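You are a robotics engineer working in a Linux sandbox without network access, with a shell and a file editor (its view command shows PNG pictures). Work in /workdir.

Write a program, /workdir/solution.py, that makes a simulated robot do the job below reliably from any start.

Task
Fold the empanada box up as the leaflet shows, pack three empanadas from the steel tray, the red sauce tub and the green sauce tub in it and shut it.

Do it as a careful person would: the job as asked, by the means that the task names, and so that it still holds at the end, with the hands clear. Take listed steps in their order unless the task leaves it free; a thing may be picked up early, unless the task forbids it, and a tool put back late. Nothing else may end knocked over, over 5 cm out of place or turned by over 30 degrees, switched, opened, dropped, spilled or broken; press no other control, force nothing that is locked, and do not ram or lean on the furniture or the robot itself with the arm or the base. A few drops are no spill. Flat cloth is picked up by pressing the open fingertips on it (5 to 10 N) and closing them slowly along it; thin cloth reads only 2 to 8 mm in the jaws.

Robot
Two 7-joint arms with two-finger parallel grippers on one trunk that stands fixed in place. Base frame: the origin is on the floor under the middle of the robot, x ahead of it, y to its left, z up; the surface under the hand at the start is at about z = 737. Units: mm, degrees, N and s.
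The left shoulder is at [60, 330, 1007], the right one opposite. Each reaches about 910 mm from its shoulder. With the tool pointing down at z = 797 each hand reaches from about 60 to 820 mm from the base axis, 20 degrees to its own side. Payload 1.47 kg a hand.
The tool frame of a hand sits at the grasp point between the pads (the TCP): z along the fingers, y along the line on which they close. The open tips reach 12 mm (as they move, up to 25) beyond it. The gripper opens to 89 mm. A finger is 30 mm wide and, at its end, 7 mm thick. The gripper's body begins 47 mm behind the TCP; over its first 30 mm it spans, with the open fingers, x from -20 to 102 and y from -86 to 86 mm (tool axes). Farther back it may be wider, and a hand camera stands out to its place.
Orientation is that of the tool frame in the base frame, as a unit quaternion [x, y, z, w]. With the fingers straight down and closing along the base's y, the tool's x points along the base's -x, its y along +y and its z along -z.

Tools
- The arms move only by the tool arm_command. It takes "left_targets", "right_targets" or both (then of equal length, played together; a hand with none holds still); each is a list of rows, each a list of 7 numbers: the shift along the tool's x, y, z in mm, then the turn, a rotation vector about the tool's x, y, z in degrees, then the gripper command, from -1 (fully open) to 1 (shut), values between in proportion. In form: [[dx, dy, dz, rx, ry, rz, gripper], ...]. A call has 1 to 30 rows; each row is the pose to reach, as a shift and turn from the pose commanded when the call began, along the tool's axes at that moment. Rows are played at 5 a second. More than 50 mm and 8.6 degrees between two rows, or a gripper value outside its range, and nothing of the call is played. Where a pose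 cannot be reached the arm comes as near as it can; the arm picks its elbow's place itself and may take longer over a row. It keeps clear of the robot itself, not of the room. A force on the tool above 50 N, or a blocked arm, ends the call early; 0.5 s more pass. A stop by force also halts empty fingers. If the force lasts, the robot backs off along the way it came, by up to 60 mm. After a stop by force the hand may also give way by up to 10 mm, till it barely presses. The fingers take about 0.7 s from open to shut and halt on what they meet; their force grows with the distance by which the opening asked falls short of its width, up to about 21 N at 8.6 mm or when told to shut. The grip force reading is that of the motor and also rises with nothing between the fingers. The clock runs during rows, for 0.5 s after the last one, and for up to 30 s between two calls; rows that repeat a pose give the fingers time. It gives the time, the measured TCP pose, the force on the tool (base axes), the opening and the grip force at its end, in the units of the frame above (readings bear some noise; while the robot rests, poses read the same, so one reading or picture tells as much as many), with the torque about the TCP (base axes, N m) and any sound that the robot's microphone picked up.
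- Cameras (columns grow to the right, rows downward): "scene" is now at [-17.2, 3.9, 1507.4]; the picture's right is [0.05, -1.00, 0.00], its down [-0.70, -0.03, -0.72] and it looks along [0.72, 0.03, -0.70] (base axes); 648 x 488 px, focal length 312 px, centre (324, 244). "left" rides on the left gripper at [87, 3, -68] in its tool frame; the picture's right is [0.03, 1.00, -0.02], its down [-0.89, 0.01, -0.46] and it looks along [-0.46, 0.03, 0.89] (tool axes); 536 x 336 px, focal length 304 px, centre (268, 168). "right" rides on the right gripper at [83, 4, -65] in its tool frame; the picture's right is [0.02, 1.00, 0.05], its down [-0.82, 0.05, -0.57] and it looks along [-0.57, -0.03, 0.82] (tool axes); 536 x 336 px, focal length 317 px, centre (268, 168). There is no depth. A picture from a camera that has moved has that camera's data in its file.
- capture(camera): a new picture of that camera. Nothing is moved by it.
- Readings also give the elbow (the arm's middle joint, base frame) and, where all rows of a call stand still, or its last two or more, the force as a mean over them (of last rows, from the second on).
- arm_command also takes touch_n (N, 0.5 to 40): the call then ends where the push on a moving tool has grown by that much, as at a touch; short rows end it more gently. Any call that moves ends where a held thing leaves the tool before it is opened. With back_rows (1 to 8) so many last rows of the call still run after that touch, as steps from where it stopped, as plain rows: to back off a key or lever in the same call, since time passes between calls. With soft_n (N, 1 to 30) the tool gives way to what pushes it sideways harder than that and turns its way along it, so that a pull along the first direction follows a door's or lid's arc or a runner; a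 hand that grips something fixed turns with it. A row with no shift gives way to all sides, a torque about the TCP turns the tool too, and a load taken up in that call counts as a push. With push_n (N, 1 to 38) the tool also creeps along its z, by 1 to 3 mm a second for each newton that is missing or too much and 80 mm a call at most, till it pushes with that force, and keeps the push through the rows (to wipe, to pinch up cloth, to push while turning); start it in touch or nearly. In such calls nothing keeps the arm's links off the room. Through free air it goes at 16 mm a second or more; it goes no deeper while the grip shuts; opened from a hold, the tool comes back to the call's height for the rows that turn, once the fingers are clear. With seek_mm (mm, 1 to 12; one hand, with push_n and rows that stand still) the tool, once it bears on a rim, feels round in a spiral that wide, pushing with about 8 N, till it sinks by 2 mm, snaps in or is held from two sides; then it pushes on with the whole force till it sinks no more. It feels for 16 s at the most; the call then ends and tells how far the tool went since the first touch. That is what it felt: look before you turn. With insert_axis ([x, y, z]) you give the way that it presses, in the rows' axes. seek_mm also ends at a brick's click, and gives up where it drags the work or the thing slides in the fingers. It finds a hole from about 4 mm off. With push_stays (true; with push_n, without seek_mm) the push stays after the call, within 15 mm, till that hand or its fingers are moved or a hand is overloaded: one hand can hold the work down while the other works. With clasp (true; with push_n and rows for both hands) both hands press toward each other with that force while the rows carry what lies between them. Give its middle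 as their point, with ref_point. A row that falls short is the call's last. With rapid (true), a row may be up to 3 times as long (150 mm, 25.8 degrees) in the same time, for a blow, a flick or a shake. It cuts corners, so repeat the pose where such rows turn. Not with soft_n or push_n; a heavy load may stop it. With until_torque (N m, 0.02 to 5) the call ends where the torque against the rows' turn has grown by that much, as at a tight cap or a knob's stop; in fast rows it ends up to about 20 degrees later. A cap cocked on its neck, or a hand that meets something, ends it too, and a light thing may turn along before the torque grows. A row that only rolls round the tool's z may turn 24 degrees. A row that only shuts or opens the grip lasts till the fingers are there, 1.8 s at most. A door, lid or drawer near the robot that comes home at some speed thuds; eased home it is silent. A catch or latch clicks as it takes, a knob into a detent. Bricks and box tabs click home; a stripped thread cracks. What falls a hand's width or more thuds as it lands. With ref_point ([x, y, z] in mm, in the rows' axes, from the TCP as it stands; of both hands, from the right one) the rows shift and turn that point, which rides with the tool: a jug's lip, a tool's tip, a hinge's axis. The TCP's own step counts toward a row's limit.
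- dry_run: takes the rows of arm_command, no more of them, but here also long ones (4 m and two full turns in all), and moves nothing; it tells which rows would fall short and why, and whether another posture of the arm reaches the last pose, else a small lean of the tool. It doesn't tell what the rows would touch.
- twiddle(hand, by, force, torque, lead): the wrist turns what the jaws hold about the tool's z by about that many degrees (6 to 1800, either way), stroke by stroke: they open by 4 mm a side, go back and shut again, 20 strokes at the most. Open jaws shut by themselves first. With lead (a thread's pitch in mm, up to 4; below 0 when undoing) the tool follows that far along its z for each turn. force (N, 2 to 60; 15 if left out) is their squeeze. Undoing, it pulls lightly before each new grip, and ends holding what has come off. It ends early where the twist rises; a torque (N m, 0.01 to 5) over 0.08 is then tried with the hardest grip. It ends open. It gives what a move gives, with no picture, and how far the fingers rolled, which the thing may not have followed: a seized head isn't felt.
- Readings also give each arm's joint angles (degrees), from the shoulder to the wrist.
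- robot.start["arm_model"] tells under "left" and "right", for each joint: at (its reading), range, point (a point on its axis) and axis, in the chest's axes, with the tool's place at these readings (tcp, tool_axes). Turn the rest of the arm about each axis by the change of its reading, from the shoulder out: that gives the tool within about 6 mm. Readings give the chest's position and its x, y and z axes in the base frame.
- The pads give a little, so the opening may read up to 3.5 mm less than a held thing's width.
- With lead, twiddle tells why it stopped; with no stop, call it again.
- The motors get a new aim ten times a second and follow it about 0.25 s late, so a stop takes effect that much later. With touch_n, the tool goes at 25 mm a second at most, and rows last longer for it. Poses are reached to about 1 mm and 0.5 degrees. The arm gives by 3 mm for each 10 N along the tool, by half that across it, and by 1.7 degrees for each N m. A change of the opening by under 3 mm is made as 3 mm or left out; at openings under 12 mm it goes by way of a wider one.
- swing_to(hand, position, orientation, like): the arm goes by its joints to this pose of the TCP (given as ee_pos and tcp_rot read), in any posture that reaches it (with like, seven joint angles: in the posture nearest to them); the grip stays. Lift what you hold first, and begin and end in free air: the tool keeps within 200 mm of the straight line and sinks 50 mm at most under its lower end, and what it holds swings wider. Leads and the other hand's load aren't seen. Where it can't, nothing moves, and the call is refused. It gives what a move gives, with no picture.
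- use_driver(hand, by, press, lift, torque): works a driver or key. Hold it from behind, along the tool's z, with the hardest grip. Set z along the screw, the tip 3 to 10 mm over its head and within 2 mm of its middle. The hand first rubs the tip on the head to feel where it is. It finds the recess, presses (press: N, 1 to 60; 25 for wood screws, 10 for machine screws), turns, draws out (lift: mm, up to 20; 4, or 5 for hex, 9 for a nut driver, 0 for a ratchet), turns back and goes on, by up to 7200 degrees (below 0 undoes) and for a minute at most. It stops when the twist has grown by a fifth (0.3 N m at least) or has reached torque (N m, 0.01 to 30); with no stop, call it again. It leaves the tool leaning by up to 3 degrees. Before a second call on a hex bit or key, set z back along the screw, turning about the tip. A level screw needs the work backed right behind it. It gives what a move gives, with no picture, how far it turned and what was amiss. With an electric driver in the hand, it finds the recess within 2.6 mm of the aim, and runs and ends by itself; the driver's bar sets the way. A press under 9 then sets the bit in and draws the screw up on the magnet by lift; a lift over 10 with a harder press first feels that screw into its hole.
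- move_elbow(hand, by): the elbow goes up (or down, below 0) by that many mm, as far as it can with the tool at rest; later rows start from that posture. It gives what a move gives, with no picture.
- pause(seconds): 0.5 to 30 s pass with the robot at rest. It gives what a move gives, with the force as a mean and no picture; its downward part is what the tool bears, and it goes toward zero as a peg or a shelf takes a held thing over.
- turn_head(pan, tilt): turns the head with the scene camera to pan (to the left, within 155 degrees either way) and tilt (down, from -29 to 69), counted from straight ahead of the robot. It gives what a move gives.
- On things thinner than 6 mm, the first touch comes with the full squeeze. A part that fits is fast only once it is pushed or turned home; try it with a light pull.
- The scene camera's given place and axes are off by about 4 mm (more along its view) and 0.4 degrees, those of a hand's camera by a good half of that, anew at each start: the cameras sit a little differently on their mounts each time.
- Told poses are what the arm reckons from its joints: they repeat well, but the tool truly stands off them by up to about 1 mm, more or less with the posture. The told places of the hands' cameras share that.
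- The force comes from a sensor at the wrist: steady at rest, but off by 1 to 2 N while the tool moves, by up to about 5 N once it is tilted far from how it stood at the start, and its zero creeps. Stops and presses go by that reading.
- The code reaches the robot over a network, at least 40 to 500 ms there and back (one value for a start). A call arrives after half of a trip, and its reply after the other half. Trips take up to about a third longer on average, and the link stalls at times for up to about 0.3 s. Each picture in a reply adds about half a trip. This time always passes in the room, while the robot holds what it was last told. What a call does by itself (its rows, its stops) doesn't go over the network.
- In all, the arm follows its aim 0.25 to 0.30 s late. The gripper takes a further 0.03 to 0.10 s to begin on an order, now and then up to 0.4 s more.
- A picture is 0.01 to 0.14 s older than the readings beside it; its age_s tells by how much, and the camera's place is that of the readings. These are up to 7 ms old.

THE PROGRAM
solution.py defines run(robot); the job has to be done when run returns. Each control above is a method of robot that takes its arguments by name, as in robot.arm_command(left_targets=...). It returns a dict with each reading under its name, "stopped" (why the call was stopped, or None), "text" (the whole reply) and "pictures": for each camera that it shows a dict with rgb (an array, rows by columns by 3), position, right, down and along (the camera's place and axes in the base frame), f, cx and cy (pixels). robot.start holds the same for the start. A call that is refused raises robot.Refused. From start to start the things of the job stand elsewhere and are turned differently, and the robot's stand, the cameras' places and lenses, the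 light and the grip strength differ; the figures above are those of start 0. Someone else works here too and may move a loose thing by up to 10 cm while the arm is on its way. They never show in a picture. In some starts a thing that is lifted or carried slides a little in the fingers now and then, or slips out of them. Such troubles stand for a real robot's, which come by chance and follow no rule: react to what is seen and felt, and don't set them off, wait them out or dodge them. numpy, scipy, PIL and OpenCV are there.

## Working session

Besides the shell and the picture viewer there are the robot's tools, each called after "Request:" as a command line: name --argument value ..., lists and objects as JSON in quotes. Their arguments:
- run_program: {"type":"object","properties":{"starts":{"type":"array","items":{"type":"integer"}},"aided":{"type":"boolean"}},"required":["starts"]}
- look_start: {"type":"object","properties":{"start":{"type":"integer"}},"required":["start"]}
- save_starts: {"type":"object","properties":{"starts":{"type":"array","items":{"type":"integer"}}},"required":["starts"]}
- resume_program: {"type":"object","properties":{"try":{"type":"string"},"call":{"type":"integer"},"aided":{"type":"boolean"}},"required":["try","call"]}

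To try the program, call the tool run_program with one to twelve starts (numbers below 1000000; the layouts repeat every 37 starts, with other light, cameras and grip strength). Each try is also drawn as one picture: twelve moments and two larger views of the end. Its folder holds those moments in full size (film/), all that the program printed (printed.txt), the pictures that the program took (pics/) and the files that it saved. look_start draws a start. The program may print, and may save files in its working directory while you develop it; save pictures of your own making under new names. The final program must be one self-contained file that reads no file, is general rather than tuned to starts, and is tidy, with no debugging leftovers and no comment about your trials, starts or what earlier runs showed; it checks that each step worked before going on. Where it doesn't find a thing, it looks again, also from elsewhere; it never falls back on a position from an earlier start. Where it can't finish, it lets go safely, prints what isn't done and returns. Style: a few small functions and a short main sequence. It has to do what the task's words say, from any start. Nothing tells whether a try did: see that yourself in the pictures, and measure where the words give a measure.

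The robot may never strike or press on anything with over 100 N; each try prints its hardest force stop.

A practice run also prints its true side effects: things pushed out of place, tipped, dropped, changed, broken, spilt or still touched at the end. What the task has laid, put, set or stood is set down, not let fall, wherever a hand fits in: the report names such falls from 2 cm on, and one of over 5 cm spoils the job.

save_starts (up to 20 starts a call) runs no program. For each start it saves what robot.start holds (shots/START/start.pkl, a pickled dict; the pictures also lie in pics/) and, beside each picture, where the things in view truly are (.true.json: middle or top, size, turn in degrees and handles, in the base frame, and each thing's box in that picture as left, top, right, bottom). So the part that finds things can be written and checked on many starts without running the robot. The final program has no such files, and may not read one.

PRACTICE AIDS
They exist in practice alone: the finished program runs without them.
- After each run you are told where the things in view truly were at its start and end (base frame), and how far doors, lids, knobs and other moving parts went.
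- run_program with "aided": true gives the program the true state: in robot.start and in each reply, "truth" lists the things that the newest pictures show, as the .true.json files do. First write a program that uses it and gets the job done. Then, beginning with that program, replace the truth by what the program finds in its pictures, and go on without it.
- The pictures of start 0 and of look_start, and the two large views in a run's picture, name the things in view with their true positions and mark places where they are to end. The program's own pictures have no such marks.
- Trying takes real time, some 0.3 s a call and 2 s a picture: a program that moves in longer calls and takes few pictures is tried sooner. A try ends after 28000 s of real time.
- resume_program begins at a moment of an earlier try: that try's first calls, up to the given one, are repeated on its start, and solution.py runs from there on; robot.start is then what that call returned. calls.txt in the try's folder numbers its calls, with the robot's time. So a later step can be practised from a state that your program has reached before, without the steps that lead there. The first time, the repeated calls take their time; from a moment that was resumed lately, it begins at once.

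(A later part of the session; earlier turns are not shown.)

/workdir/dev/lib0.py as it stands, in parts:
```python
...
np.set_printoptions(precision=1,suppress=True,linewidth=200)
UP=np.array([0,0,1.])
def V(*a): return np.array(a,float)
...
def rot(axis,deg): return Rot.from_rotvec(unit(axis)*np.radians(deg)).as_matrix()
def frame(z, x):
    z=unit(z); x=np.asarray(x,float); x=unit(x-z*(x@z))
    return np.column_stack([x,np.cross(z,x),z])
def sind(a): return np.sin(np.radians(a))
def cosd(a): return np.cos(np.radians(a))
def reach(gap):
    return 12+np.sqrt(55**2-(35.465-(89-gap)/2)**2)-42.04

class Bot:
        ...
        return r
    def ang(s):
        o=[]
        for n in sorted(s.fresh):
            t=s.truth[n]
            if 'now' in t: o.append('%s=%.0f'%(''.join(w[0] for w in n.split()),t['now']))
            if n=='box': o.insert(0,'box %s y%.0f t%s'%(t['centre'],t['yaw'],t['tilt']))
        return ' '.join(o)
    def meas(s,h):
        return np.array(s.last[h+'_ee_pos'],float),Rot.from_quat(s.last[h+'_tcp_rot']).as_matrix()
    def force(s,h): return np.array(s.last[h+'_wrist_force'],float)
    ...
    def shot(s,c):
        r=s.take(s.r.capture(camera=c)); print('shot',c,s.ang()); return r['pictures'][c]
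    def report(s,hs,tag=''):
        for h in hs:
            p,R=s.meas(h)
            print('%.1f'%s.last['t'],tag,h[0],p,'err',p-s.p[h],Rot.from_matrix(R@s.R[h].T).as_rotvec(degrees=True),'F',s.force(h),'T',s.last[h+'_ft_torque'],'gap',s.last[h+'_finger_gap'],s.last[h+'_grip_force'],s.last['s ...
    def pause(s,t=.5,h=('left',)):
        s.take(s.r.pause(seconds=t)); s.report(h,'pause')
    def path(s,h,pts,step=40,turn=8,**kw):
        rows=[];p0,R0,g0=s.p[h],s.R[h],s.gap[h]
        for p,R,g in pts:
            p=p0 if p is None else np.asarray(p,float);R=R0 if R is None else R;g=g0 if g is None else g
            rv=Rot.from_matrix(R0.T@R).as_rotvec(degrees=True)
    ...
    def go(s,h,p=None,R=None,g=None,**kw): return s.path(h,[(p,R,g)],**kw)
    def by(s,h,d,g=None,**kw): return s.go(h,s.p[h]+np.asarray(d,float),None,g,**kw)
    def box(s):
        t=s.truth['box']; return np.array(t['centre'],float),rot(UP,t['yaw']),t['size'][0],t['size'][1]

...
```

Request:
run_program --starts '[0]' --aided true

```text
start 0: the program ran to its end; ended at 33 s after 22 calls; force stops 0; side effects: eb box is still touched; picture: runs/004_start0/film.png
truly, at the start (base frame, mm): empanada box middle [548.0, 227.0, 738.0], turned -10.0 degrees; empanada middle [579.0, -161.0, 755.0], turned -111.0 degrees; empanada box inside top [548.0, 228.0, 739.0], turned -10.0 degrees; empanada middle [715.0, -198.0, 755.0], turned -110.0 degrees; empanada middle [636.0, -212.0, 755.0], turned -120.0 degrees; sauce tub middle [495.0, -203.0, 755.0], turned -88.0 degrees; sauce tub middle [521.0, -99.0, 755.0], turned -156.0 degrees; empanada box left side middle [416.0, 249.0, 738.0], turned to 0.0 degrees (shut 90.0, open 0.0); empanada box left front ear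 middle [396.0, 128.0, 738.0], turned to -0.0 degrees (shut 90.0, open 0.0); empanada box front wall middle [527.0, 104.0, 738.0], turned to -0.0 degrees (shut 90.0, open 0.0); empanada box wall top middle [522.0, 74.0, 738.0], turned to -0.0 degrees (shut 90.0, open 0.0); empanada box inner wall middle [516.0, 45.0, 738.0], turned to -0.0 degrees (shut 90.0, open 0.0); steel tray middle [615.0, -180.0, 743.0], turned -104.0 degrees; empanada box left back ear middle [437.0, 370.0, 738.0], turned to 0.0 degrees (shut 90.0, open 0.0); empanada box back wall middle [569.0, 349.0, 738.0], turned to -0.0 degrees (shut 90.0, open 0.0); empanada box right side middle [679.0, 204.0, 738.0], turned to 0.0 degrees (shut 90.0, open 0.0)
truly, at the end (base frame, mm): empanada box middle [548.0, 227.0, 738.0], turned -10.0 degrees; empanada middle [579.0, -161.0, 755.0], turned -111.0 degrees; empanada box inside top [548.0, 228.0, 739.0], turned -10.0 degrees; empanada middle [715.0, -198.0, 755.0], turned -110.0 degrees; empanada middle [636.0, -212.0, 755.0], turned -120.0 degrees; sauce tub middle [521.0, -99.0, 755.0], turned -156.0 degrees; empanada box front wall middle [527.0, 105.0, 738.0], turned to 0.0 degrees (shut 90.0, open 0.0); empanada box left side middle [417.0, 250.0, 738.0], turned to 0.0 degrees (shut 90.0, open 0.0); empanada box wall top middle [522.0, 75.0, 738.0], turned to -0.0 degrees (shut 90.0, open 0.0); empanada box right side middle [680.0, 205.0, 738.0], turned to 0.0 degrees (shut 90.0, open 0.0); empanada box right front ear middle [659.0, 84.0, 738.0], turned to 0.0 degrees (shut 90.0, open 0.0); empanada box inner wall middle [517.0, 45.0, 738.0], turned to -0.0 degrees (shut 90.0, open 0.0); empanada box left back ear middle [438.0, 371.0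, 738.0], turned to 0.0 degrees (shut 90.0, open 0.0); empanada box left front ear middle [396.0, 129.0, 738.0], turned to 0.0 degrees (shut 90.0, open 0.0); empanada box back wall middle [569.0, 350.0, 738.0], turned to -0.0 degrees (shut 90.0, open 0.0); empanada box right back ear middle [700.0, 326.0, 738.0], turned to 0.0 degrees (shut 90.0, open 0.0)
truly, parts that move: empanada box left side turns from 90 (shut) to 0 (open) degrees: 0 at the start, 0 to 0 on the way, 0 at the end; empanada box left front ear turns from 90 (shut) to 0 (open) degrees: -0 at the start, -0 to -0 on the way, 0 at the end; empanada box front wall turns from 90 (shut) to 0 (open) degrees: -0 at the start, -0 to -0 on the way, 0 at the end; empanada box wall top turns from 90 (shut) to 0 (open) degrees: -0 at the start, -0 to -0 on the way, -0 at the end; empanada box inner wall turns from 90 (shut) to 0 (open) degrees: -0 at the start, -0 to -0 on the way, -0 at the end; empanada box left back ear turns from 90 (shut) to 0 (open) degrees: 0 at the start, 0 to 0 on the way, 0 at the end; empanada box back wall turns from 90 (shut) to 0 (open) degrees: -0 at the start, -0 to -0 on the way, -0 at the end; empanada box right side turns from 90 (shut) to 0 (open) degrees: 0 at the start, 0 to 0 on the way, 0 at the end
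line, as far along as the tool got  box [548.0, 227.0, 738.0] y-10 t0 bw=0 fw=0 iw=-0 lbe=0 lfe=0 ls=0 rfe=0 rs=0 wt=-0
edge at -180.94811741037745
18.8  l [374.7 278.3 761.4] err [ 0.2 -0.9  0. ] [0. 0. 0.] F [ 0.1 -0.2  0.2] T [0.01, 0.02, 0.0] gap 0.0 16.7   box [548.0, 227.0, 738.0] y-10 t0 bw=0 fw=0 iw=-0 lbe=0 lfe=0 ls=0 rfe=0 rs=0 wt=-0
19.9  l [374.8 278.4 763.4] err [-0.1 -0.8 -0.9] [0. 0. 0.] F [0.4 0.  0.2] T [0.0, 0.06, 0.01] gap 0.0 17.6   box [548.0, 227.0, 738.0] y-10 t0 bw=0 fw=0 iw=-0 lbe=0 lfe=0 ls=0 rfe=0 rs=0 wt=-0
21.0  l [375.7 278.6 766.7] err [ 0.3 -0.5 -0.6] [0. 0. 0.] F [ 0.1 -0.4  0.1] T [0.05, 0.03, 0.0] gap 0.0 16.9   box [548.0, 227.0, 738.0] y-10 t0 bw=-0 fw=0 iw=-0 lbe=0 lfe=0 ls=0 rfe=0 rs=0 wt=-0
22.1  l [376.6 278.6 770.9] err [ 0.3 -0.3 -0.2] [-0.  -0.2 -0. ] F [-0.1 -0.3  0. ] T [0.04, 0.01, 0.0] gap 0.0 16.8   box [548.0, 227.0, 738.0] y-10 t0 bw=-0 fw=0 iw=-0 lbe=0 lfe=0 ls=0 rfe=0 rs=0 wt=-0
23.4  l [377.5 277.5 775. ] err [-0.3 -1.1 -0.9] [0. 0. 0.] F [-0.2 -0.1  0.3] T [0.01, -0.02, -0.01] gap 0.0 17.2   box [548.0, 227.0, 738.0] y-10 t0 bw=-0 fw=0 iw=-0 lbe=0 lfe=0 ls=0 rfe=0 rs=0 wt=-0
24.9  l [379.5 277.9 779.6] err [-0.3 -0.4 -1. ] [ 0.   0.  -0.1] F [-0.3  0.  -0.1] T [-0.01, -0.01, -0.01] gap 0.0 17.4   box [548.0, 227.0, 738.0] y-10 t0 bw=-0 fw=0 iw=-0 lbe=0 lfe=0 ls=0 rfe=0 rs=0 wt=-0
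26.8  l [384.3 276.8 789. ] err [-0.5 -0.6 -0.4] [ 0.   0.  -0.1] F [-0.1 -0.1 -0.2] T [0.01, -0.01, -0.01] gap 0.0 17.3   box [548.0, 227.0, 738.0] y-10 t0 bw=-0 fw=0 iw=-0 lbe=0 lfe=0 ls=0 rfe=0 rs=0 wt=-0
29.1  l [395.4 275.1 800.9] err [ 0.3 -0.5 -0.1] [ 0.   0.  -0.1] F [0.1 0.2 0. ] T [-0.04, 0.02, 0.0] gap 0.0 16.9   box [548.0, 227.0, 738.0] y-10 t0 bw=-0 fw=0 iw=-0 lbe=0 lfe=0 ls=0 rfe=0 rs=0 wt=-0
shot right box [548.0, 227.0, 738.0] y-10 t0 bw=-0 fw=0 iw=-0 lbe=0 lfe=0 ls=0 rbe=0 rfe=0 rs=0 wt=-0
shot scene box [548.0, 227.0, 738.0] y-10 t0 bw=-0 fw=0 iw=-0 lbe=0 lfe=0 ls=0 rbe=0 rfe=0 rs=0 wt=-0
31.2  l [346.1 284.2 801.1] err [ 0.3 -0.1  0.1] [-0.  -0.2 -0.1] F [ 0.1 -0.1  0.1] T [0.0, 0.02, 0.0] gap 0.0 17.1   box [548.0, 227.0, 738.0] y-10 t0 bw=-0 fw=0 iw=-0 lbe=0 lfe=0 ls=0 rbe=0 rfe=0 rs=0 wt=-0
32.8 pause l [346.4 284.2 801.1] err [ 0.6 -0.1  0.1] [ 0.   0.  -0.1] F [ 0.1 -0.1  0.3] T [0.0, 0.03, -0.01] gap 0.0 17.3   box [548.0, 227.0, 738.0] y-10 t0 bw=-0 fw=0 iw=-0 lbe=0 lfe=0 ls=0 rbe=0 rfe=0 rs=0 wt=-0
shot right box [548.0, 227.0, 738.0] y-10 t0 bw=-0 fw=0 iw=-0 lbe=0 lfe=0 ls=0 rbe=0 rfe=0 rs=0 wt=-0
```

```bash
cd /workdir; cat > dev/last.sh <<'E'
#!/bin/bash
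d=$(ls -d /workdir/runs/*/ | sort -V | tail -1); echo $d; sed 's/stopped in row \([0-9]*\) ([a-z]* hand): the force on the tool changed by as much as was asked; the commanded pose now lies on the row.s line, as far along as the tool got/TOUCH\1/' $d/printed.txt
E
chmod +x dev/last.sh; dev/last.sh
```

```text
/workdir/runs/004_start0/
3.1  l [400.1 350.4 899.7] err [ 0.1  0.4 -0.3] [ 0.1  0.1 -0.1] F [ 0.3 -0.3 -0.1] T [0.05, 0.05, 0.01] gap 59.6 0.0   box [548.0, 227.0, 738.0] y-10 t0 bw=-0 fw=-0 lbe=0 lfe=-0 llw=0 ls=0 l=0 rbe=0
6.2  r [ 450.2 -199.6  950.4] err [0.2 0.4 0.4] [-0.2  0.3  0.2] F [ 0.  -0.2  0. ] T [0.02, -0.01, 0.0] gap 0.0 17.5   box [548.0, 227.0, 738.0] y-10 t0 bw=-0 fw=-0 iw=-0 lbe=0 lfe=-0 llw=0 ls=0 l=0
9.2  r [568.6 170.7 800.5] err [0.1 0.1 0.4] [-0.1  0.3 -0.1] F [0.  0.  0.1] T [-0.01, 0.01, -0.01] gap 0.0 17.2   box [548.0, 227.0, 738.0] y-10 t0 bw=-0 fw=-0 iw=-0 lbe=0 lfe=-0 ls=0 rfe=-0 rs=0 wt=-0
12.1  r [568.8 171.3 767. ] err [ 0.3  0.7 11.9] [-0.1  0.3 -0.1] F [ 0.  -0.1  0.7] T [-0.03, 0.02, 0.01] gap 0.0 15.7 TOUCH11  box [548.0, 227.0, 738.0] y-10 t0 bw=-0 fw=0 iw=-0 lbe=0 lfe=0 ls=0 rfe=0 rs=0 wt=-0
12.9  r [569.3 171.7 766.8] err [0.5 0.4 4.8] [ 0.2 -0.1 -0.1] F [-1.8 -1.5  6.4] T [-0.09, 0.07, -0.01] gap 0.0 15.3   box [548.0, 227.0, 738.0] y-10 t0 bw=0 fw=0 iw=-0 lbe=0 lfe=0 ls=0 rfe=0 rs=0 wt=-0
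14.4  l [372.6 279.2 777.2] err [-0.6  1.1  0.2] [ 0.4  0.  -0.2] F [-0.1 -0.2  0. ] T [0.01, 0.0, 0.01] gap 0.0 16.9   box [548.0, 227.0, 738.0] y-10 t0 bw=0 fw=0 iw=-0 lbe=0 lfe=0 ls=0 rfe=0 rs=0 wt=-0
shot scene box [548.0, 227.0, 738.0] y-10 t0 bw=0 fw=0 iw=-0 lbe=0 lfe=0 ls=0 rfe=0 rs=0 wt=-0
16.8  l [372. 279. 761.] err [-1.2  0.9  9. ] [ 0.3 -0.  -0.1] F [ 0.2 -0.3  0.5] T [0.06, 0.03, 0.01] gap 0.0 16.4 TOUCH8  box [548.0, 227.0, 738.0] y-10 t0 bw=-0 fw=0 iw=-0 lbe=0 lfe=0 ls=0 rfe=0 rs=0 wt=-0
17.9  l [373.5 279.4 761.4] err [-23.1   4.7   0.4] [0. 0. 0.] F [ 0.5 -0.3 -0.1] T [0.05, 0.09, 0.0] gap 0.0 17.0 TOUCH3  box [548.0, 227.0, 738.0] y-10 t0 bw=0 fw=0 iw=-0 lbe=0 lfe=0 ls=0 rfe=0 rs=0 wt=-0
edge at -180.94811741037745
18.8  l [374.7 278.3 761.4] err [ 0.2 -0.9  0. ] [0. 0. 0.] F [ 0.1 -0.2  0.2] T [0.01, 0.02, 0.0] gap 0.0 16.7   box [548.0, 227.0, 738.0] y-10 t0 bw=0 fw=0 iw=-0 lbe=0 lfe=0 ls=0 rfe=0 rs=0 wt=-0
19.9  l [374.8 278.4 763.4] err [-0.1 -0.8 -0.9] [0. 0. 0.] F [0.4 0.  0.2] T [0.0, 0.06, 0.01] gap 0.0 17.6   box [548.0, 227.0, 738.0] y-10 t0 bw=0 fw=0 iw=-0 lbe=0 lfe=0 ls=0 rfe=0 rs=0 wt=-0
21.0  l [375.7 278.6 766.7] err [ 0.3 -0.5 -0.6] [0. 0. 0.] F [ 0.1 -0.4  0.1] T [0.05, 0.03, 0.0] gap 0.0 16.9   box [548.0, 227.0, 738.0] y-10 t0 bw=-0 fw=0 iw=-0 lbe=0 lfe=0 ls=0 rfe=0 rs=0 wt=-0
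22.1  l [376.6 278.6 770.9] err [ 0.3 -0.3 -0.2] [-0.  -0.2 -0. ] F [-0.1 -0.3  0. ] T [0.04, 0.01, 0.0] gap 0.0 16.8   box [548.0, 227.0, 738.0] y-10 t0 bw=-0 fw=0 iw=-0 lbe=0 lfe=0 ls=0 rfe=0 rs=0 wt=-0
23.4  l [377.5 277.5 775. ] err [-0.3 -1.1 -0.9] [0. 0. 0.] F [-0.2 -0.1  0.3] T [0.01, -0.02, -0.01] gap 0.0 17.2   box [548.0, 227.0, 738.0] y-10 t0 bw=-0 fw=0 iw=-0 lbe=0 lfe=0 ls=0 rfe=0 rs=0 wt=-0
24.9  l [379.5 277.9 779.6] err [-0.3 -0.4 -1. ] [ 0.   0.  -0.1] F [-0.3  0.  -0.1] T [-0.01, -0.01, -0.01] gap 0.0 17.4   box [548.0, 227.0, 738.0] y-10 t0 bw=-0 fw=0 iw=-0 lbe=0 lfe=0 ls=0 rfe=0 rs=0 wt=-0
26.8  l [384.3 276.8 789. ] err [-0.5 -0.6 -0.4] [ 0.   0.  -0.1] F [-0.1 -0.1 -0.2] T [0.01, -0.01, -0.01] gap 0.0 17.3   box [548.0, 227.0, 738.0] y-10 t0 bw=-0 fw=0 iw=-0 lbe=0 lfe=0 ls=0 rfe=0 rs=0 wt=-0
29.1  l [395.4 275.1 800.9] err [ 0.3 -0.5 -0.1] [ 0.   0.  -0.1] F [0.1 0.2 0. ] T [-0.04, 0.02, 0.0] gap 0.0 16.9   box [548.0, 227.0, 738.0] y-10 t0 bw=-0 fw=0 iw=-0 lbe=0 lfe=0 ls=0 rfe=0 rs=0 wt=-0
shot right box [548.0, 227.0, 738.0] y-10 t0 bw=-0 fw=0 iw=-0 lbe=0 lfe=0 ls=0 rbe=0 rfe=0 rs=0 wt=-0
shot scene box [548.0, 227.0, 738.0] y-10 t0 bw=-0 fw=0 iw=-0 lbe=0 lfe=0 ls=0 rbe=0 rfe=0 rs=0 wt=-0
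31.2  l [346.1 284.2 801.1] err [ 0.3 -0.1  0.1] [-0.  -0.2 -0.1] F [ 0.1 -0.1  0.1] T [0.0, 0.02, 0.0] gap 0.0 17.1   box [548.0, 227.0, 738.0] y-10 t0 bw=-0 fw=0 iw=-0 lbe=0 lfe=0 ls=0 rbe=0 rfe=0 rs=0 wt=-0
32.8 pause l [346.4 284.2 801.1] err [ 0.6 -0.1  0.1] [ 0.   0.  -0.1] F [ 0.1 -0.1  0.3] T [0.0, 0.03, -0.01] gap 0.0 17.3   box [548.0, 227.0, 738.0] y-10 t0 bw=-0 fw=0 iw=-0 lbe=0 lfe=0 ls=0 rbe=0 rfe=0 rs=0 wt=-0
shot right box [548.0, 227.0, 738.0] y-10 t0 bw=-0 fw=0 iw=-0 lbe=0 lfe=0 ls=0 rbe=0 rfe=0 rs=0 wt=-0
```

```bash
cd /workdir; python3 - <<'E'
s=open('dev/lib0.py').read()
s=s.replace("UP=np.array","""def log(*a):
    with open('log.txt','a') as f: print(*a,file=f)
UP=np.array""",1)
s=s.replace("print('shot',c,s.ang())","log('shot',c,s.ang())")
a=s.index("    def ang(s):"); b=s.index("    def meas")
s=s[:a]+'''    def ang(s):
        o=[]; seen=s.__dict__.setdefault('seen',{})
        for n in sorted(s.fresh):
            t=s.truth[n]; x=None
            if 'now' in t: x='%s=%d'%(''.join(w[0] for w in n.split()),round(t['now'])); seen.setdefault(n,x.split('=')[0]+'=0')
            if n=='box': x='box(%d,%d,%d)y%.0f t%s'%(*t['centre'],t['yaw'],t['tilt'])
            if x and seen.get(n)!=x: o.append(x); seen[n]=x
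        return ' '.join(o)
'''+s[b:]
a=s.index("    def report"); b=s.index("    def pause")
s=s[:a]+'''    def report(s,hs,tag=''):
        c,B=s.__dict__.get('ref',(np.zeros(3),np.eye(3)))
        f=lambda v:','.join('%.1f'%x for x in v)
        st=s.last['stopped'] or ''
        if 'as much as was asked' in st: st='TOUCH'
        extra={k:v for k,v in s.last.items() if not k.startswith(('left','right','chest','head')) and k not in('t','text','truth','pictures','stopped')}
        for h in hs:
            p,R=s.meas(h); e=B.T@(p-s.p[h]); F=B.T@s.force(h)
            log('%.0f'%s.last['t'],tag,h[0],f(B.T@(p-c)),('e '+f(e)) if abs(e).max()>1.2 else '',('F '+f(F)) if abs(F).max()>.6 else '','g%.0f'%s.last[h+'_finger_gap'],st,extra or '',s.ang())
'''+s[b:]
open('dev/lib0.py','w').write(s)
E
cat > dev/last.sh <<'E'
#!/bin/bash
d=$(ls -d /workdir/runs/*/ | sort -V | tail -1); echo $d; cat $d/log.txt
E
cat dev/lib0.py > solution.py; cat >> solution.py <<'E'
def run(robot):
    b=Bot(robot)
    c,B,W,D=b.box(); X,Y=B[:,0],B[:,1]; zt=737; c[2]=zt; b.ref=(c,B)
    H=56
    Rr=frame(Y*sind(30)-UP*cosd(30),Y)
    tip=c-Y*40+X*30+UP*2.3
    b.go('left',[400,350,900],frame(-UP,-Y),60)
    b.go('right',[450,-200,950],frame(-UP,[0,1,0]),0)
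    b.go('right',tip-Rr[:,2]*24+UP*20,Rr)
    b.by('right',[0,0,-25],step=4,touch_n=3)
    b.by('right',[0,0,-12])
    R=frame(-UP,-Y); g=0
    edge=c-X*(W/2+H)+Y*0
    b.go('left',edge-X*14+UP*30,R,g)
    b.shot('scene')
    b.by('left',[0,0,-25],step=3,touch_n=2)
    b.by('left',X*4)
    for k in range(8):
        b.by('left',X*1)
        if b.force('left')@X<-4: break
    p0=b.p['left'].copy()
    for a in(3,6,10,15,20,30,45):
        b.go('left',p0+X*H*(1-cosd(a))+UP*H*sind(a)+X*a*.1,step=2)
    b.shot('right');b.shot('scene')
    b.by('left',-X*50,step=10); b.pause(1)
    b.shot('right')
E
```

```text
(no output)
```

Request:
run_program --starts '[0]' --aided true

```text
start 0: the program ran to its end; ended at 37 s after 29 calls; force stops 0; side effects: eb box is still touched; picture: runs/005_start0/film.png
truly, at the start (base frame, mm): empanada box middle [548.0, 227.0, 738.0], turned -10.0 degrees; empanada middle [579.0, -161.0, 755.0], turned -111.0 degrees; empanada box inside top [548.0, 228.0, 739.0], turned -10.0 degrees; empanada middle [715.0, -198.0, 755.0], turned -110.0 degrees; empanada middle [636.0, -212.0, 755.0], turned -120.0 degrees; sauce tub middle [495.0, -203.0, 755.0], turned -88.0 degrees; sauce tub middle [521.0, -99.0, 755.0], turned -156.0 degrees; empanada box left side middle [416.0, 249.0, 738.0], turned to 0.0 degrees (shut 90.0, open 0.0); empanada box left front ear middle [396.0, 128.0, 738.0], turned to -0.0 degrees (shut 90.0, open 0.0); empanada box front wall middle [527.0, 104.0, 738.0], turned to -0.0 degrees (shut 90.0, open 0.0); empanada box wall top middle [522.0, 74.0, 738.0], turned to -0.0 degrees (shut 90.0, open 0.0); empanada box inner wall middle [516.0, 45.0, 738.0], turned to -0.0 degrees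 (shut 90.0, open 0.0); steel tray middle [615.0, -180.0, 743.0], turned -104.0 degrees; empanada box left back ear middle [437.0, 370.0, 738.0], turned to 0.0 degrees (shut 90.0, open 0.0); empanada box back wall middle [569.0, 349.0, 738.0], turned to -0.0 degrees (shut 90.0, open 0.0); empanada box right side middle [679.0, 204.0, 738.0], turned to 0.0 degrees (shut 90.0, open 0.0)
truly, at the end (base frame, mm): empanada box middle [551.0, 228.0, 738.0], turned -10.0 degrees; empanada middle [579.0, -161.0, 755.0], turned -111.0 degrees; empanada box inside top [551.0, 229.0, 739.0], turned -10.0 degrees; empanada middle [715.0, -198.0, 755.0], turned -110.0 degrees; empanada middle [636.0, -212.0, 755.0], turned -120.0 degrees; sauce tub middle [521.0, -99.0, 755.0], turned -156.0 degrees; empanada box front wall middle [530.0, 106.0, 738.0], turned to 0.0 degrees (shut 90.0, open 0.0); empanada box left side middle [419.0, 250.0, 738.0], turned to -0.0 degrees (shut 90.0, open 0.0); empanada box wall top middle [525.0, 75.0, 738.0], turned to -0.0 degrees (shut 90.0, open 0.0); empanada box right side middle [682.0, 206.0, 738.0], turned to 0.0 degrees (shut 90.0, open 0.0); empanada box right front ear middle [661.0, 85.0, 738.0], turned to 0.0 degrees (shut 90.0, open 0.0); empanada box inner wall middle [520.0, 46.0, 738.0], turned to -0.0 degrees (shut 90.0, open 0.0); empanada box left front ear middle [399.0, 129.0, 738.0], turned to 0.0 degrees (shut 90.0, open 0.0); empanada box left back ear middle [440.0, 371.0, 738.0], turned to 0.0 degrees (shut 90.0, open 0.0); empanada box back wall middle [571.0, 351.0, 738.0], turned to -0.0 degrees (shut 90.0, open 0.0); empanada box right back ear middle [702.0, 327.0, 738.0], turned to 0.0 degrees (shut 90.0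, open 0.0)
truly, parts that move: empanada box left side turns from 90 (shut) to 0 (open) degrees: 0 at the start, 0 to 0 on the way, -0 at the end; empanada box left front ear turns from 90 (shut) to 0 (open) degrees: -0 at the start, -0 to -0 on the way, 0 at the end; empanada box front wall turns from 90 (shut) to 0 (open) degrees: -0 at the start, -0 to -0 on the way, 0 at the end; empanada box wall top turns from 90 (shut) to 0 (open) degrees: -0 at the start, -0 to -0 on the way, -0 at the end; empanada box inner wall turns from 90 (shut) to 0 (open) degrees: -0 at the start, -0 to -0 on the way, -0 at the end; empanada box left back ear turns from 90 (shut) to 0 (open) degrees: 0 at the start, 0 to 0 on the way, 0 at the end; empanada box back wall turns from 90 (shut) to 0 (open) degrees: -0 at the start, -0 to -0 on the way, -0 at the end; empanada box right side turns from 90 (shut) to 0 (open) degrees: 0 at the start, 0 to 0 on the way, 0 at the end
```

```bash
cd /workdir; dev/last.sh
```

```text
/workdir/runs/005_start0/
3  l -167.0,95.8,163.0   g60   box(548,227,738)y-10 t0
6  r -22.1,-437.6,213.2   g0   
9  r 29.7,-51.7,43.5   g0   
11  r 30.7,-51.6,30.0 e 0.7,0.4,11.9  g0 TOUCH {'stopped in row 6 (right hand)': "the force on the tool changed by as much as was asked; the commanded pose now lies on the row's line, as far along as the tool got"} 
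12  r 31.4,-50.5,29.7 e 0.7,1.1,11.7 F -3.1,-4.7,14.8 g0   box(549,228,738)y-10 t0
13  l -175.3,-0.4,30.5   g0   
shot scene 
15  l -175.4,-0.3,23.9 e -0.4,-0.3,18.9  g0 TOUCH {'stopped in row 4 (left hand)': "the force on the tool changed by as much as was asked; the commanded pose now lies on the row's line, as far along as the tool got"} 
16  l -171.7,-0.7,24.3   g0   
17  l -170.7,-0.2,24.1   g0   
18  l -169.5,0.1,24.2   g0   
19  l -168.4,-0.9,24.2   g0   
20  l -167.2,-0.7,24.2   g0   
20  l -166.4,-0.5,24.1   g0   box(550,228,738)y-10 t0
21  l -165.6,-0.4,24.7  F -1.6,-0.3,3.0 g0   
22  l -165.1,-0.3,24.8  F -3.2,-0.3,5.4 g0   
23  l -163.5,-0.5,25.4 e -0.1,-0.2,1.5 F -4.1,0.6,8.1 g0   
24  l -162.4,-0.2,26.4   g0   
25  l -162.5,-0.4,29.7   g0   
26  l -161.5,-0.1,34.1   g0   
28  l -159.3,0.0,38.4   g0   
29  l -157.4,-0.7,43.2   g0   box(551,228,738)y-10 t0
31  l -152.3,-0.1,52.0   g0   
33  l -142.1,-0.2,63.8   g0   
shot right 
shot scene 
35  l -192.4,-0.6,63.4   g0   
37 pause l -192.0,-0.7,63.3   g0   
shot right 
```

```bash
cd /workdir; sed -i "s/k.startswith(('left','right','chest','head'))/k.startswith(('left','right','chest','head','stopped'))/" dev/lib0.py
cat dev/lib0.py > solution.py; cat >> solution.py <<'E'
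def run(robot):
    b=Bot(robot)
    c,B,W,D=b.box(); X,Y=B[:,0],B[:,1]; zt=737; c[2]=zt; b.ref=(c,B)
    H=56
    Rr=frame(Y*sind(30)-UP*cosd(30),Y)
    tip=c-Y*40+X*60+UP*2.3
    b.go('left',[400,350,900],frame(-UP,-Y),60)
    b.go('right',[450,-200,950],frame(-UP,[0,1,0]),0)
    b.go('right',tip-Rr[:,2]*24+UP*20,Rr)
    b.by('right',[0,0,-25],step=4,touch_n=3)
    b.by('right',[0,0,-12])
    R=rot(Y,-4)@frame(-UP,-Y); g=70
    edge=c-X*(W/2+H)+Y*0
    off=R@V(0,-g/2*np.sign(R[:,1]@X),reach(g))
    log('off',B.T@off)
    b.go('left',edge-X*6+UP*5-off,R,g)
    b.shot('scene')
    b.by('left',[0,0,-25],step=3,touch_n=2)
    b.by('left',X*4)
    for k in range(8):
        b.by('left',X*1)
        if b.force('left')@X<-4: break
    p0=b.p['left'].copy()
    for a in(3,6,10,15,20,30,45):
        b.go('left',p0+X*H*(1-cosd(a))+UP*H*sind(a)+X*a*.1,step=2)
    b.shot('right');b.shot('scene')
    b.by('left',-X*25,step=10); b.pause(1); b.pause(5)
    b.shot('right')
E
```

```text
(no output)
```

Request:
run_program --starts '[0]' --aided true

```text
start 0: the program ran to its end; ended at 43 s after 30 calls; force stops 0; side effects: eb box is still touched; picture: runs/006_start0/film.png
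truly, at the start (base frame, mm): empanada box middle [548.0, 227.0, 738.0], turned -10.0 degrees; empanada middle [579.0, -161.0, 755.0], turned -111.0 degrees; empanada box inside top [548.0, 228.0, 739.0], turned -10.0 degrees; empanada middle [715.0, -198.0, 755.0], turned -110.0 degrees; empanada middle [636.0, -212.0, 755.0], turned -120.0 degrees; sauce tub middle [495.0, -203.0, 755.0], turned -88.0 degrees; sauce tub middle [521.0, -99.0, 755.0], turned -156.0 degrees; empanada box left side middle [416.0, 249.0, 738.0], turned to 0.0 degrees (shut 90.0, open 0.0); empanada box left front ear middle [396.0, 128.0, 738.0], turned to -0.0 degrees (shut 90.0, open 0.0); empanada box front wall middle [527.0, 104.0, 738.0], turned to -0.0 degrees (shut 90.0, open 0.0); empanada box wall top middle [522.0, 74.0, 738.0], turned to -0.0 degrees (shut 90.0, open 0.0); empanada box inner wall middle [516.0, 45.0, 738.0], turned to -0.0 degrees (shut 90.0, open 0.0); steel tray middle [615.0, -180.0, 743.0], turned -104.0 degrees; empanada box left back ear middle [437.0, 370.0, 738.0], turned to 0.0 degrees (shut 90.0, open 0.0); empanada box back wall middle [569.0, 349.0, 738.0], turned to -0.0 degrees (shut 90.0, open 0.0); empanada box right side middle [679.0, 204.0, 738.0], turned to 0.0 degrees (shut 90.0, open 0.0)
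truly, at the end (base frame, mm): empanada box middle [552.0, 228.0, 738.0], turned -10.0 degrees; empanada middle [579.0, -161.0, 755.0], turned -111.0 degrees; empanada box inside top [552.0, 229.0, 739.0], turned -10.0 degrees; empanada middle [715.0, -198.0, 755.0], turned -110.0 degrees; empanada middle [636.0, -212.0, 755.0], turned -120.0 degrees; sauce tub middle [521.0, -99.0, 755.0], turned -156.0 degrees; empanada box left side middle [420.0, 250.0, 738.0], turned to -0.0 degrees (shut 90.0, open 0.0); empanada box right side middle [684.0, 205.0, 738.0], turned to 0.0 degrees (shut 90.0, open 0.0); empanada box front wall middle [531.0, 105.0, 738.0], turned to 0.0 degrees (shut 90.0, open 0.0); empanada box right front ear middle [663.0, 85.0, 738.0], turned to 0.0 degrees (shut 90.0, open 0.0); empanada box wall top middle [526.0, 75.0, 738.0], turned to -0.0 degrees (shut 90.0, open 0.0); empanada box left front ear middle [400.0, 129.0, 738.0], turned to 0.0 degrees (shut 90.0, open 0.0); empanada box left back ear middle [441.0, 371.0, 738.0], turned to 0.0 degrees (shut 90.0, open 0.0); empanada box inner wall middle [521.0, 46.0, 738.0], turned to -0.0 degrees (shut 90.0, open 0.0); empanada box back wall middle [573.0, 350.0, 738.0], turned to -0.0 degrees (shut 90.0, open 0.0); empanada box right back ear middle [704.0, 327.0, 738.0], turned to 0.0 degrees (shut 90.0, open 0.0)
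truly, parts that move: empanada box left side turns from 90 (shut) to 0 (open) degrees: 0 at the start, 0 to 0 on the way, -0 at the end; empanada box left front ear turns from 90 (shut) to 0 (open) degrees: -0 at the start, -0 to -0 on the way, 0 at the end; empanada box front wall turns from 90 (shut) to 0 (open) degrees: -0 at the start, -0 to -0 on the way, 0 at the end; empanada box wall top turns from 90 (shut) to 0 (open) degrees: -0 at the start, -0 to -0 on the way, -0 at the end; empanada box inner wall turns from 90 (shut) to 0 (open) degrees: -0 at the start, -0 to -0 on the way, -0 at the end; empanada box left back ear turns from 90 (shut) to 0 (open) degrees: 0 at the start, 0 to 0 on the way, 0 at the end; empanada box back wall turns from 90 (shut) to 0 (open) degrees: -0 at the start, -0 to -0 on the way, -0 at the end; empanada box right side turns from 90 (shut) to 0 (open) degrees: 0 at the start, 0 to 0 on the way, 0 at the end
```

```bash
cd /workdir; dev/last.sh | tail -n +7
```

```text
off [-33.6   0.  -20.8]
13  l -134.2,-0.2,25.6   g68   
shot scene 
15  l -133.7,-0.8,21.2 e -0.3,-0.8,20.4 F -0.1,0.7,0.9 g68 TOUCH  
16  l -129.8,-0.2,21.4  F 0.2,-0.3,0.7 g68   
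17  l -128.5,-0.9,21.3   g68   
18  l -127.4,-0.3,21.4   g68   
19  l -126.7,-0.4,21.7  F -0.4,-0.6,1.2 g69   box(550,228,738)y-10 t0
20  l -126.2,-0.3,21.2  F -1.6,-0.7,2.9 g69   
21  l -125.4,-0.1,21.8  F -2.6,-0.6,5.4 g70   
22  l -124.0,-0.3,22.0  F -3.3,0.5,6.3 g70   
22  l -123.1,0.0,22.1  F -3.1,-0.8,6.1 g70   box(551,228,738)y-10 t0
23  l -122.8,0.1,22.1  F -3.1,0.9,6.0 g70   
24  l -120.8,-0.2,24.1   g68   box(552,228,738)y-10 t0
25  l -120.9,-0.1,26.6   g68   
26  l -120.1,0.0,31.0   g68   
28  l -117.8,-0.4,35.9   g68   
29  l -115.7,0.0,40.2   g68   
31  l -110.8,0.1,48.8   g68   
33  l -100.5,-0.6,60.8   g68   
shot right 
shot scene 
35  l -125.6,-0.1,60.5   g68   
37 pause l -125.3,-0.3,60.7   g68   
42 pause l -125.3,-0.2,60.7   g68   
shot right 
```

```bash
cd /workdir; cat dev/lib0.py > solution.py; cat >> solution.py <<'E'
def run(robot):
    b=Bot(robot); b.verbose=False
    c,B,W,D=b.box(); X,Y=B[:,0],B[:,1]; zt=737; c[2]=zt; b.ref=(c,B)
    H=56
    R0=frame(-UP,-Y)
    b.go('left',[430,100,900],R0,0)
    q=V(440,-30,737)
    def probe(p,R,g,tag):
        b.go('left',p+UP*8,R,g)
        b.by('left',[0,0,-14],step=1,touch_n=1.2)
        pm,Rm=b.meas('left'); F=b.force('left')
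        log(tag,'pos',np.round(B.T@(pm-c),2).tolist(),'down in tool',np.round(-Rm[2],3).tolist(),'Fz',F[2],'g',b.last['left_finger_gap'],b.ang())
        b.by('left',[0,0,8])
    for ax,name in((Y,'ty'),(X,'tx')):
        for a in(0,8,16,25,35,45,55):
            R=rot(ax,-a if name=='ty' else -a)@R0
            probe(q-R[:,2]*24+UP*sind(a)*(7 if name=='ty' else 15),R,0,name+str(a))
        b.by('left',[0,0,20]); b.go('left',None,R0)
    b.shot('scene')
    edge=c-X*(W/2+H)
    for d in(9,8,7,6,5,4,3):
        probe(edge-X*d+UP*24,R0,0,'outer%d'%d)
    R=rot(Y,-3)@R0; g=70; off=R@V(0,-g/2*np.sign(R[:,1]@X),reach(g))
    b.by('left',[0,0,10],g)
    for d in(2,1,0,-1,-2,-3,-4,-5,-6):
        probe(edge-X*d-off,R,g,'pad%d'%d)
E
```

```text
(no output)
```

Request:
run_program --starts '[0]' --aided true

```text
start 0: the program ran to its end; ended at 146 s after 97 calls; force stops 0; side effects: the hand isn't clear of eb box; picture: runs/007_start0/film.png
truly, at the start (base frame, mm): empanada box middle [548.0, 227.0, 738.0], turned -10.0 degrees; empanada middle [579.0, -161.0, 755.0], turned -111.0 degrees; empanada box inside top [548.0, 228.0, 739.0], turned -10.0 degrees; empanada middle [715.0, -198.0, 755.0], turned -110.0 degrees; empanada middle [636.0, -212.0, 755.0], turned -120.0 degrees; sauce tub middle [495.0, -203.0, 755.0], turned -88.0 degrees; sauce tub middle [521.0, -99.0, 755.0], turned -156.0 degrees; empanada box left side middle [416.0, 249.0, 738.0], turned to 0.0 degrees (shut 90.0, open 0.0); empanada box left front ear middle [396.0, 128.0, 738.0], turned to -0.0 degrees (shut 90.0, open 0.0); empanada box front wall middle [527.0, 104.0, 738.0], turned to -0.0 degrees (shut 90.0, open 0.0); empanada box wall top middle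 [522.0, 74.0, 738.0], turned to -0.0 degrees (shut 90.0, open 0.0); empanada box inner wall middle [516.0, 45.0, 738.0], turned to -0.0 degrees (shut 90.0, open 0.0); steel tray middle [615.0, -180.0, 743.0], turned -104.0 degrees; empanada box left back ear middle [437.0, 370.0, 738.0], turned to 0.0 degrees (shut 90.0, open 0.0); empanada box back wall middle [569.0, 349.0, 738.0], turned to -0.0 degrees (shut 90.0, open 0.0); empanada box right side middle [679.0, 204.0, 738.0], turned to 0.0 degrees (shut 90.0, open 0.0)
truly, at the end (base frame, mm): empanada box middle [548.0, 227.0, 738.0], turned -10.0 degrees; empanada middle [579.0, -161.0, 755.0], turned -111.0 degrees; empanada box inside top [548.0, 228.0, 739.0], turned -10.0 degrees; empanada middle [715.0, -198.0, 755.0], turned -110.0 degrees; empanada middle [636.0, -212.0, 755.0], turned -120.0 degrees; sauce tub middle [495.0, -203.0, 755.0], turned -88.0 degrees; sauce tub middle [521.0, -99.0, 755.0], turned -156.0 degrees; empanada box left side middle [417.0, 249.0, 738.0], turned to -0.0 degrees (shut 90.0, open 0.0); empanada box left back ear middle [438.0, 370.0, 738.0], turned to 0.0 degrees (shut 90.0, open 0.0); empanada box left front ear middle [396.0, 128.0, 738.0], turned to 0.0 degrees (shut 90.0, open 0.0); empanada box back wall middle [569.0, 349.0, 738.0], turned to -0.0 degrees (shut 90.0, open 0.0); empanada box front wall middle [527.0, 104.0, 738.0], turned to 0.0 degrees (shut 90.0, open 0.0); empanada box wall top middle [522.0, 74.0, 738.0], turned to -0.0 degrees (shut 90.0, open 0.0); empanada box inner wall middle [517.0, 44.0, 738.0], turned to -0.0 degrees (shut 90.0, open 0.0); empanada box left lid wing middle [467.0, 493.0, 738.0], turned to -0.0 degrees (shut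 90.0, open 0.0); empanada box right side middle [680.0, 204.0, 738.0], turned to 0.0 degrees (shut 90.0, open 0.0)
truly, parts that move: empanada box left side turns from 90 (shut) to 0 (open) degrees: 0 at the start, 0 to 0 on the way, -0 at the end; empanada box left front ear turns from 90 (shut) to 0 (open) degrees: -0 at the start, -0 to -0 on the way, 0 at the end; empanada box front wall turns from 90 (shut) to 0 (open) degrees: -0 at the start, -0 to -0 on the way, 0 at the end; empanada box wall top turns from 90 (shut) to 0 (open) degrees: -0 at the start, -0 to -0 on the way, -0 at the end; empanada box inner wall turns from 90 (shut) to 0 (open) degrees: -0 at the start, -0 to -0 on the way, -0 at the end; empanada box left back ear turns from 90 (shut) to 0 (open) degrees: 0 at the start, 0 to 0 on the way, 0 at the end; empanada box back wall turns from 90 (shut) to 0 (open) degrees: -0 at the start, -0 to -0 on the way, -0 at the end; empanada box right side turns from 90 (shut) to 0 (open) degrees: 0 at the start, 0 to 0 on the way, 0 at the end
```

```bash
cd /workdir; dev/last.sh
```

```text
/workdir/runs/007_start0/
ty0 pos [-61.9, -271.47, 24.0] down in tool [-0.001, 0.002, 1.0] Fz 0.4 g 0.0 box(548,227,738)y-10 t0
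ty8 pos [-65.43, -272.2, 24.4] down in tool [-0.002, 0.136, 0.991] Fz 0.5 g 0.0 
ty16 pos [-68.47, -272.23, 24.0] down in tool [-0.001, 0.275, 0.961] Fz 0.7 g 0.0 
ty25 pos [-71.96, -271.42, 23.5] down in tool [0.005, 0.42, 0.908] Fz 0.4 g 0.0 
ty35 pos [-74.74, -271.81, 22.0] down in tool [-0.001, 0.573, 0.82] Fz -0.1 g 0.0 
ty45 pos [-79.05, -271.55, 20.4] down in tool [-0.002, 0.71, 0.704] Fz 0.1 g 0.0 
ty55 pos [-81.42, -272.48, 19.8] down in tool [-0.0, 0.821, 0.571] Fz -0.2 g 0.0 
tx0 pos [-61.39, -271.48, 23.9] down in tool [-0.0, -0.003, 1.0] Fz 0.2 g 0.0 
tx8 pos [-61.62, -268.48, 26.1] down in tool [-0.139, 0.001, 0.99] Fz 0.5 g 0.0 
tx16 pos [-62.54, -264.98, 27.3] down in tool [-0.275, 0.001, 0.961] Fz 0.4 g 0.0 
tx25 pos [-60.92, -262.06, 28.1] down in tool [-0.418, -0.003, 0.909] Fz 0.4 g 0.0 
tx35 pos [-61.93, -258.07, 28.3] down in tool [-0.575, 0.002, 0.818] Fz 0.3 g 0.0 
tx45 pos [-61.78, -254.9, 27.4] down in tool [-0.707, 0.001, 0.707] Fz -0.2 g 0.0 
tx55 pos [-61.56, -252.12, 25.9] down in tool [-0.82, 0.004, 0.572] Fz -0.5 g 0.0 
shot scene 
outer9 pos [-169.47, -0.03, 24.1] down in tool [-0.0, -0.003, 1.0] Fz 0.6 g 0.0 
outer8 pos [-168.62, 0.32, 24.1] down in tool [-0.002, -0.001, 1.0] Fz 0.5 g 0.0 
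outer7 pos [-168.6, 0.23, 24.0] down in tool [-0.002, -0.001, 1.0] Fz 0.3 g 0.0 
outer6 pos [-166.34, -0.49, 26.1] down in tool [-0.002, -0.001, 1.0] Fz 0.7 g 0.0 
outer5 pos [-166.4, 0.41, 25.7] down in tool [-0.002, -0.001, 1.0] Fz 0.5 g 0.0 
outer4 pos [-164.53, -0.38, 26.1] down in tool [0.009, 0.005, 1.0] Fz 1.0 g 0.0 
outer3 pos [-164.82, 0.69, 26.1] down in tool [-0.002, -0.001, 1.0] Fz 0.8 g 0.0 
pad2 pos [-128.25, 0.03, 20.5] down in tool [-0.0, 0.05, 0.999] Fz 0.1 g 70.0 
pad1 pos [-128.33, -0.09, 20.5] down in tool [-0.001, 0.051, 0.999] Fz 0.4 g 70.0 
pad0 pos [-127.25, 0.1, 21.1] down in tool [-0.001, 0.051, 0.999] Fz 0.2 g 70.0 
pad-1 pos [-125.77, -0.24, 22.3] down in tool [0.002, 0.057, 0.998] Fz 0.6 g 70.0 
pad-2 pos [-125.34, -0.37, 22.1] down in tool [0.0, 0.05, 0.999] Fz 0.7 g 70.0 
pad-3 pos [-124.0, 0.68, 22.2] down in tool [0.0, 0.05, 0.999] Fz 0.3 g 70.0 
pad-4 pos [-123.24, -0.2, 22.6] down in tool [0.001, 0.058, 0.998] Fz 0.4 g 70.0 
pad-5 pos [-122.45, -0.06, 22.0] down in tool [0.0, 0.05, 0.999] Fz 0.6 g 70.3 
pad-6 pos [-120.25, 0.12, 22.3] down in tool [-0.001, 0.051, 0.999] Fz 0.5 g 70.0 
```

```bash
cd /workdir; cat dev/lib0.py > solution.py; cat >> solution.py <<'E'
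def run(robot):
    b=Bot(robot)
    c,B,W,D=b.box(); X,Y=B[:,0],B[:,1]; zt=737; c[2]=zt; b.ref=(c,B)
    H=56; b.verbose=False
    Rr=frame(Y*sind(30)-UP*cosd(30),Y)
    tip=c-Y*10+X*60+UP*2.3
    b.go('left',[400,350,900],frame(-UP,-Y),0)
    b.go('right',[450,-200,950],frame(-UP,[0,1,0]),0)
    b.go('right',tip-Rr[:,2]*24+UP*20,Rr)
    b.by('right',[0,0,-25],step=4,touch_n=3)
    b.by('right',V(-2,-3,-20)); b.report(['right'])
    for name,tilt,press in(('x',0,0.3),('x',10,.3),('x',25,.3),('pad',-2,.8)):
        log('=====',name,tilt,press); b.verbose=False
        c1=b.box()[0]; c1[2]=zt
        edge=c1-X*(W/2+H)
        if name=='x':
            R=rot(Y,tilt)@frame(-UP,-X); g=0; off=R@V(-15,0,24)
        else:
            R=rot(Y,tilt)@frame(-UP,-Y); g=80; off=R@V(0,-g/2*np.sign(R[:,1]@X),reach(g))
        b.go('left',edge-X*3+UP*15-off,R,g); b.go('left')
        b.shot('scene')
        b.by('left',[0,0,-25],step=3,touch_n=2)
        b.verbose=True
        b.by('left',X*2-UP*press)
        for k in range(4):
            b.by('left',X*1)
        for k in range(3):
            b.by('left',UP*1+X*.3)
        b.by('left',UP*3+X*.7,step=1)
        b.by('left',UP*4+X*1,step=1)
        b.verbose=False
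        b.by('left',-X*15); b.by('left',UP*40); b.report(['left'])
        if b.truth['left side']['now']>2: break
E
```

```text
(no output)
```

Request:
run_program --starts '[0]' --aided true

```text
start 0: the program ran to its end; ended at 82 s after 69 calls; force stops 0; side effects: eb box is still touched; picture: runs/008_start0/film.png
truly, at the start (base frame, mm): empanada box middle [548.0, 227.0, 738.0], turned -10.0 degrees; empanada middle [579.0, -161.0, 755.0], turned -111.0 degrees; empanada box inside top [548.0, 228.0, 739.0], turned -10.0 degrees; empanada middle [715.0, -198.0, 755.0], turned -110.0 degrees; empanada middle [636.0, -212.0, 755.0], turned -120.0 degrees; sauce tub middle [495.0, -203.0, 755.0], turned -88.0 degrees; sauce tub middle [521.0, -99.0, 755.0], turned -156.0 degrees; empanada box left side middle [416.0, 249.0, 738.0], turned to 0.0 degrees (shut 90.0, open 0.0); empanada box left front ear middle [396.0, 128.0, 738.0], turned to -0.0 degrees (shut 90.0, open 0.0); empanada box front wall middle [527.0, 104.0, 738.0], turned to -0.0 degrees (shut 90.0, open 0.0); empanada box wall top middle [522.0, 74.0, 738.0], turned to -0.0 degrees (shut 90.0, open 0.0); empanada box inner wall middle [516.0, 45.0, 738.0], turned to -0.0 degrees (shut 90.0, open 0.0); steel tray middle [615.0, -180.0, 743.0], turned -104.0 degrees; empanada box left back ear middle [437.0, 370.0, 738.0], turned to 0.0 degrees (shut 90.0, open 0.0); empanada box back wall middle [569.0, 349.0, 738.0], turned to -0.0 degrees (shut 90.0, open 0.0); empanada box right side middle [679.0, 204.0, 738.0], turned to 0.0 degrees (shut 90.0, open 0.0)
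truly, at the end (base frame, mm): empanada box middle [565.0, 228.0, 738.0], turned -9.0 degrees; empanada middle [579.0, -161.0, 755.0], turned -111.0 degrees; empanada box inside top [565.0, 229.0, 739.0], turned -9.0 degrees; empanada middle [715.0, -198.0, 755.0], turned -110.0 degrees; empanada middle [636.0, -212.0, 755.0], turned -120.0 degrees; sauce tub middle [521.0, -99.0, 755.0], turned -156.0 degrees; empanada box left side middle [433.0, 248.0, 738.0], turned to 0.0 degrees (shut 90.0, open 0.0); empanada box right side middle [697.0, 207.0, 738.0], turned to 0.0 degrees (shut 90.0, open 0.0); empanada box front wall middle [546.0, 105.0, 738.0], turned to 0.0 degrees (shut 90.0, open 0.0); empanada box right front ear middle [678.0, 86.0, 738.0], turned to 0.0 degrees (shut 90.0, open 0.0); empanada box left back ear middle [452.0, 369.0, 738.0], turned to 0.0 degrees (shut 90.0, open 0.0); empanada box wall top middle [542.0, 75.0, 738.0], turned to -0.0 degrees (shut 90.0, open 0.0); empanada box left front ear middle [415.0, 127.0, 738.0], turned to 0.0 degrees (shut 90.0, open 0.0); empanada box back wall middle [584.0, 350.0, 738.0], turned to -0.0 degrees (shut 90.0, open 0.0); empanada box inner wall middle [537.0, 45.0, 738.0], turned to -0.0 degrees (shut 90.0, open 0.0); empanada box right back ear middle [715.0, 329.0, 738.0], turned to 0.0 degrees (shut 90.0, open 0.0)
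truly, parts that move: empanada box left side turns from 90 (shut) to 0 (open) degrees: 0 at the start, 0 to 1 on the way, 0 at the end; empanada box left front ear turns from 90 (shut) to 0 (open) degrees: -0 at the start, -0 to -0 on the way, 0 at the end; empanada box front wall turns from 90 (shut) to 0 (open) degrees: -0 at the start, -0 to -0 on the way, 0 at the end; empanada box wall top turns from 90 (shut) to 0 (open) degrees: -0 at the start, -0 to -0 on the way, -0 at the end; empanada box inner wall turns from 90 (shut) to 0 (open) degrees: -0 at the start, -0 to -0 on the way, -0 at the end; empanada box left back ear turns from 90 (shut) to 0 (open) degrees: 0 at the start, 0 to 0 on the way, 0 at the end; empanada box back wall turns from 90 (shut) to 0 (open) degrees: -0 at the start, -0 to -0 on the way, -0 at the end; empanada box right side turns from 90 (shut) to 0 (open) degrees: 0 at the start, 0 to 0 on the way, 0 at the end
```

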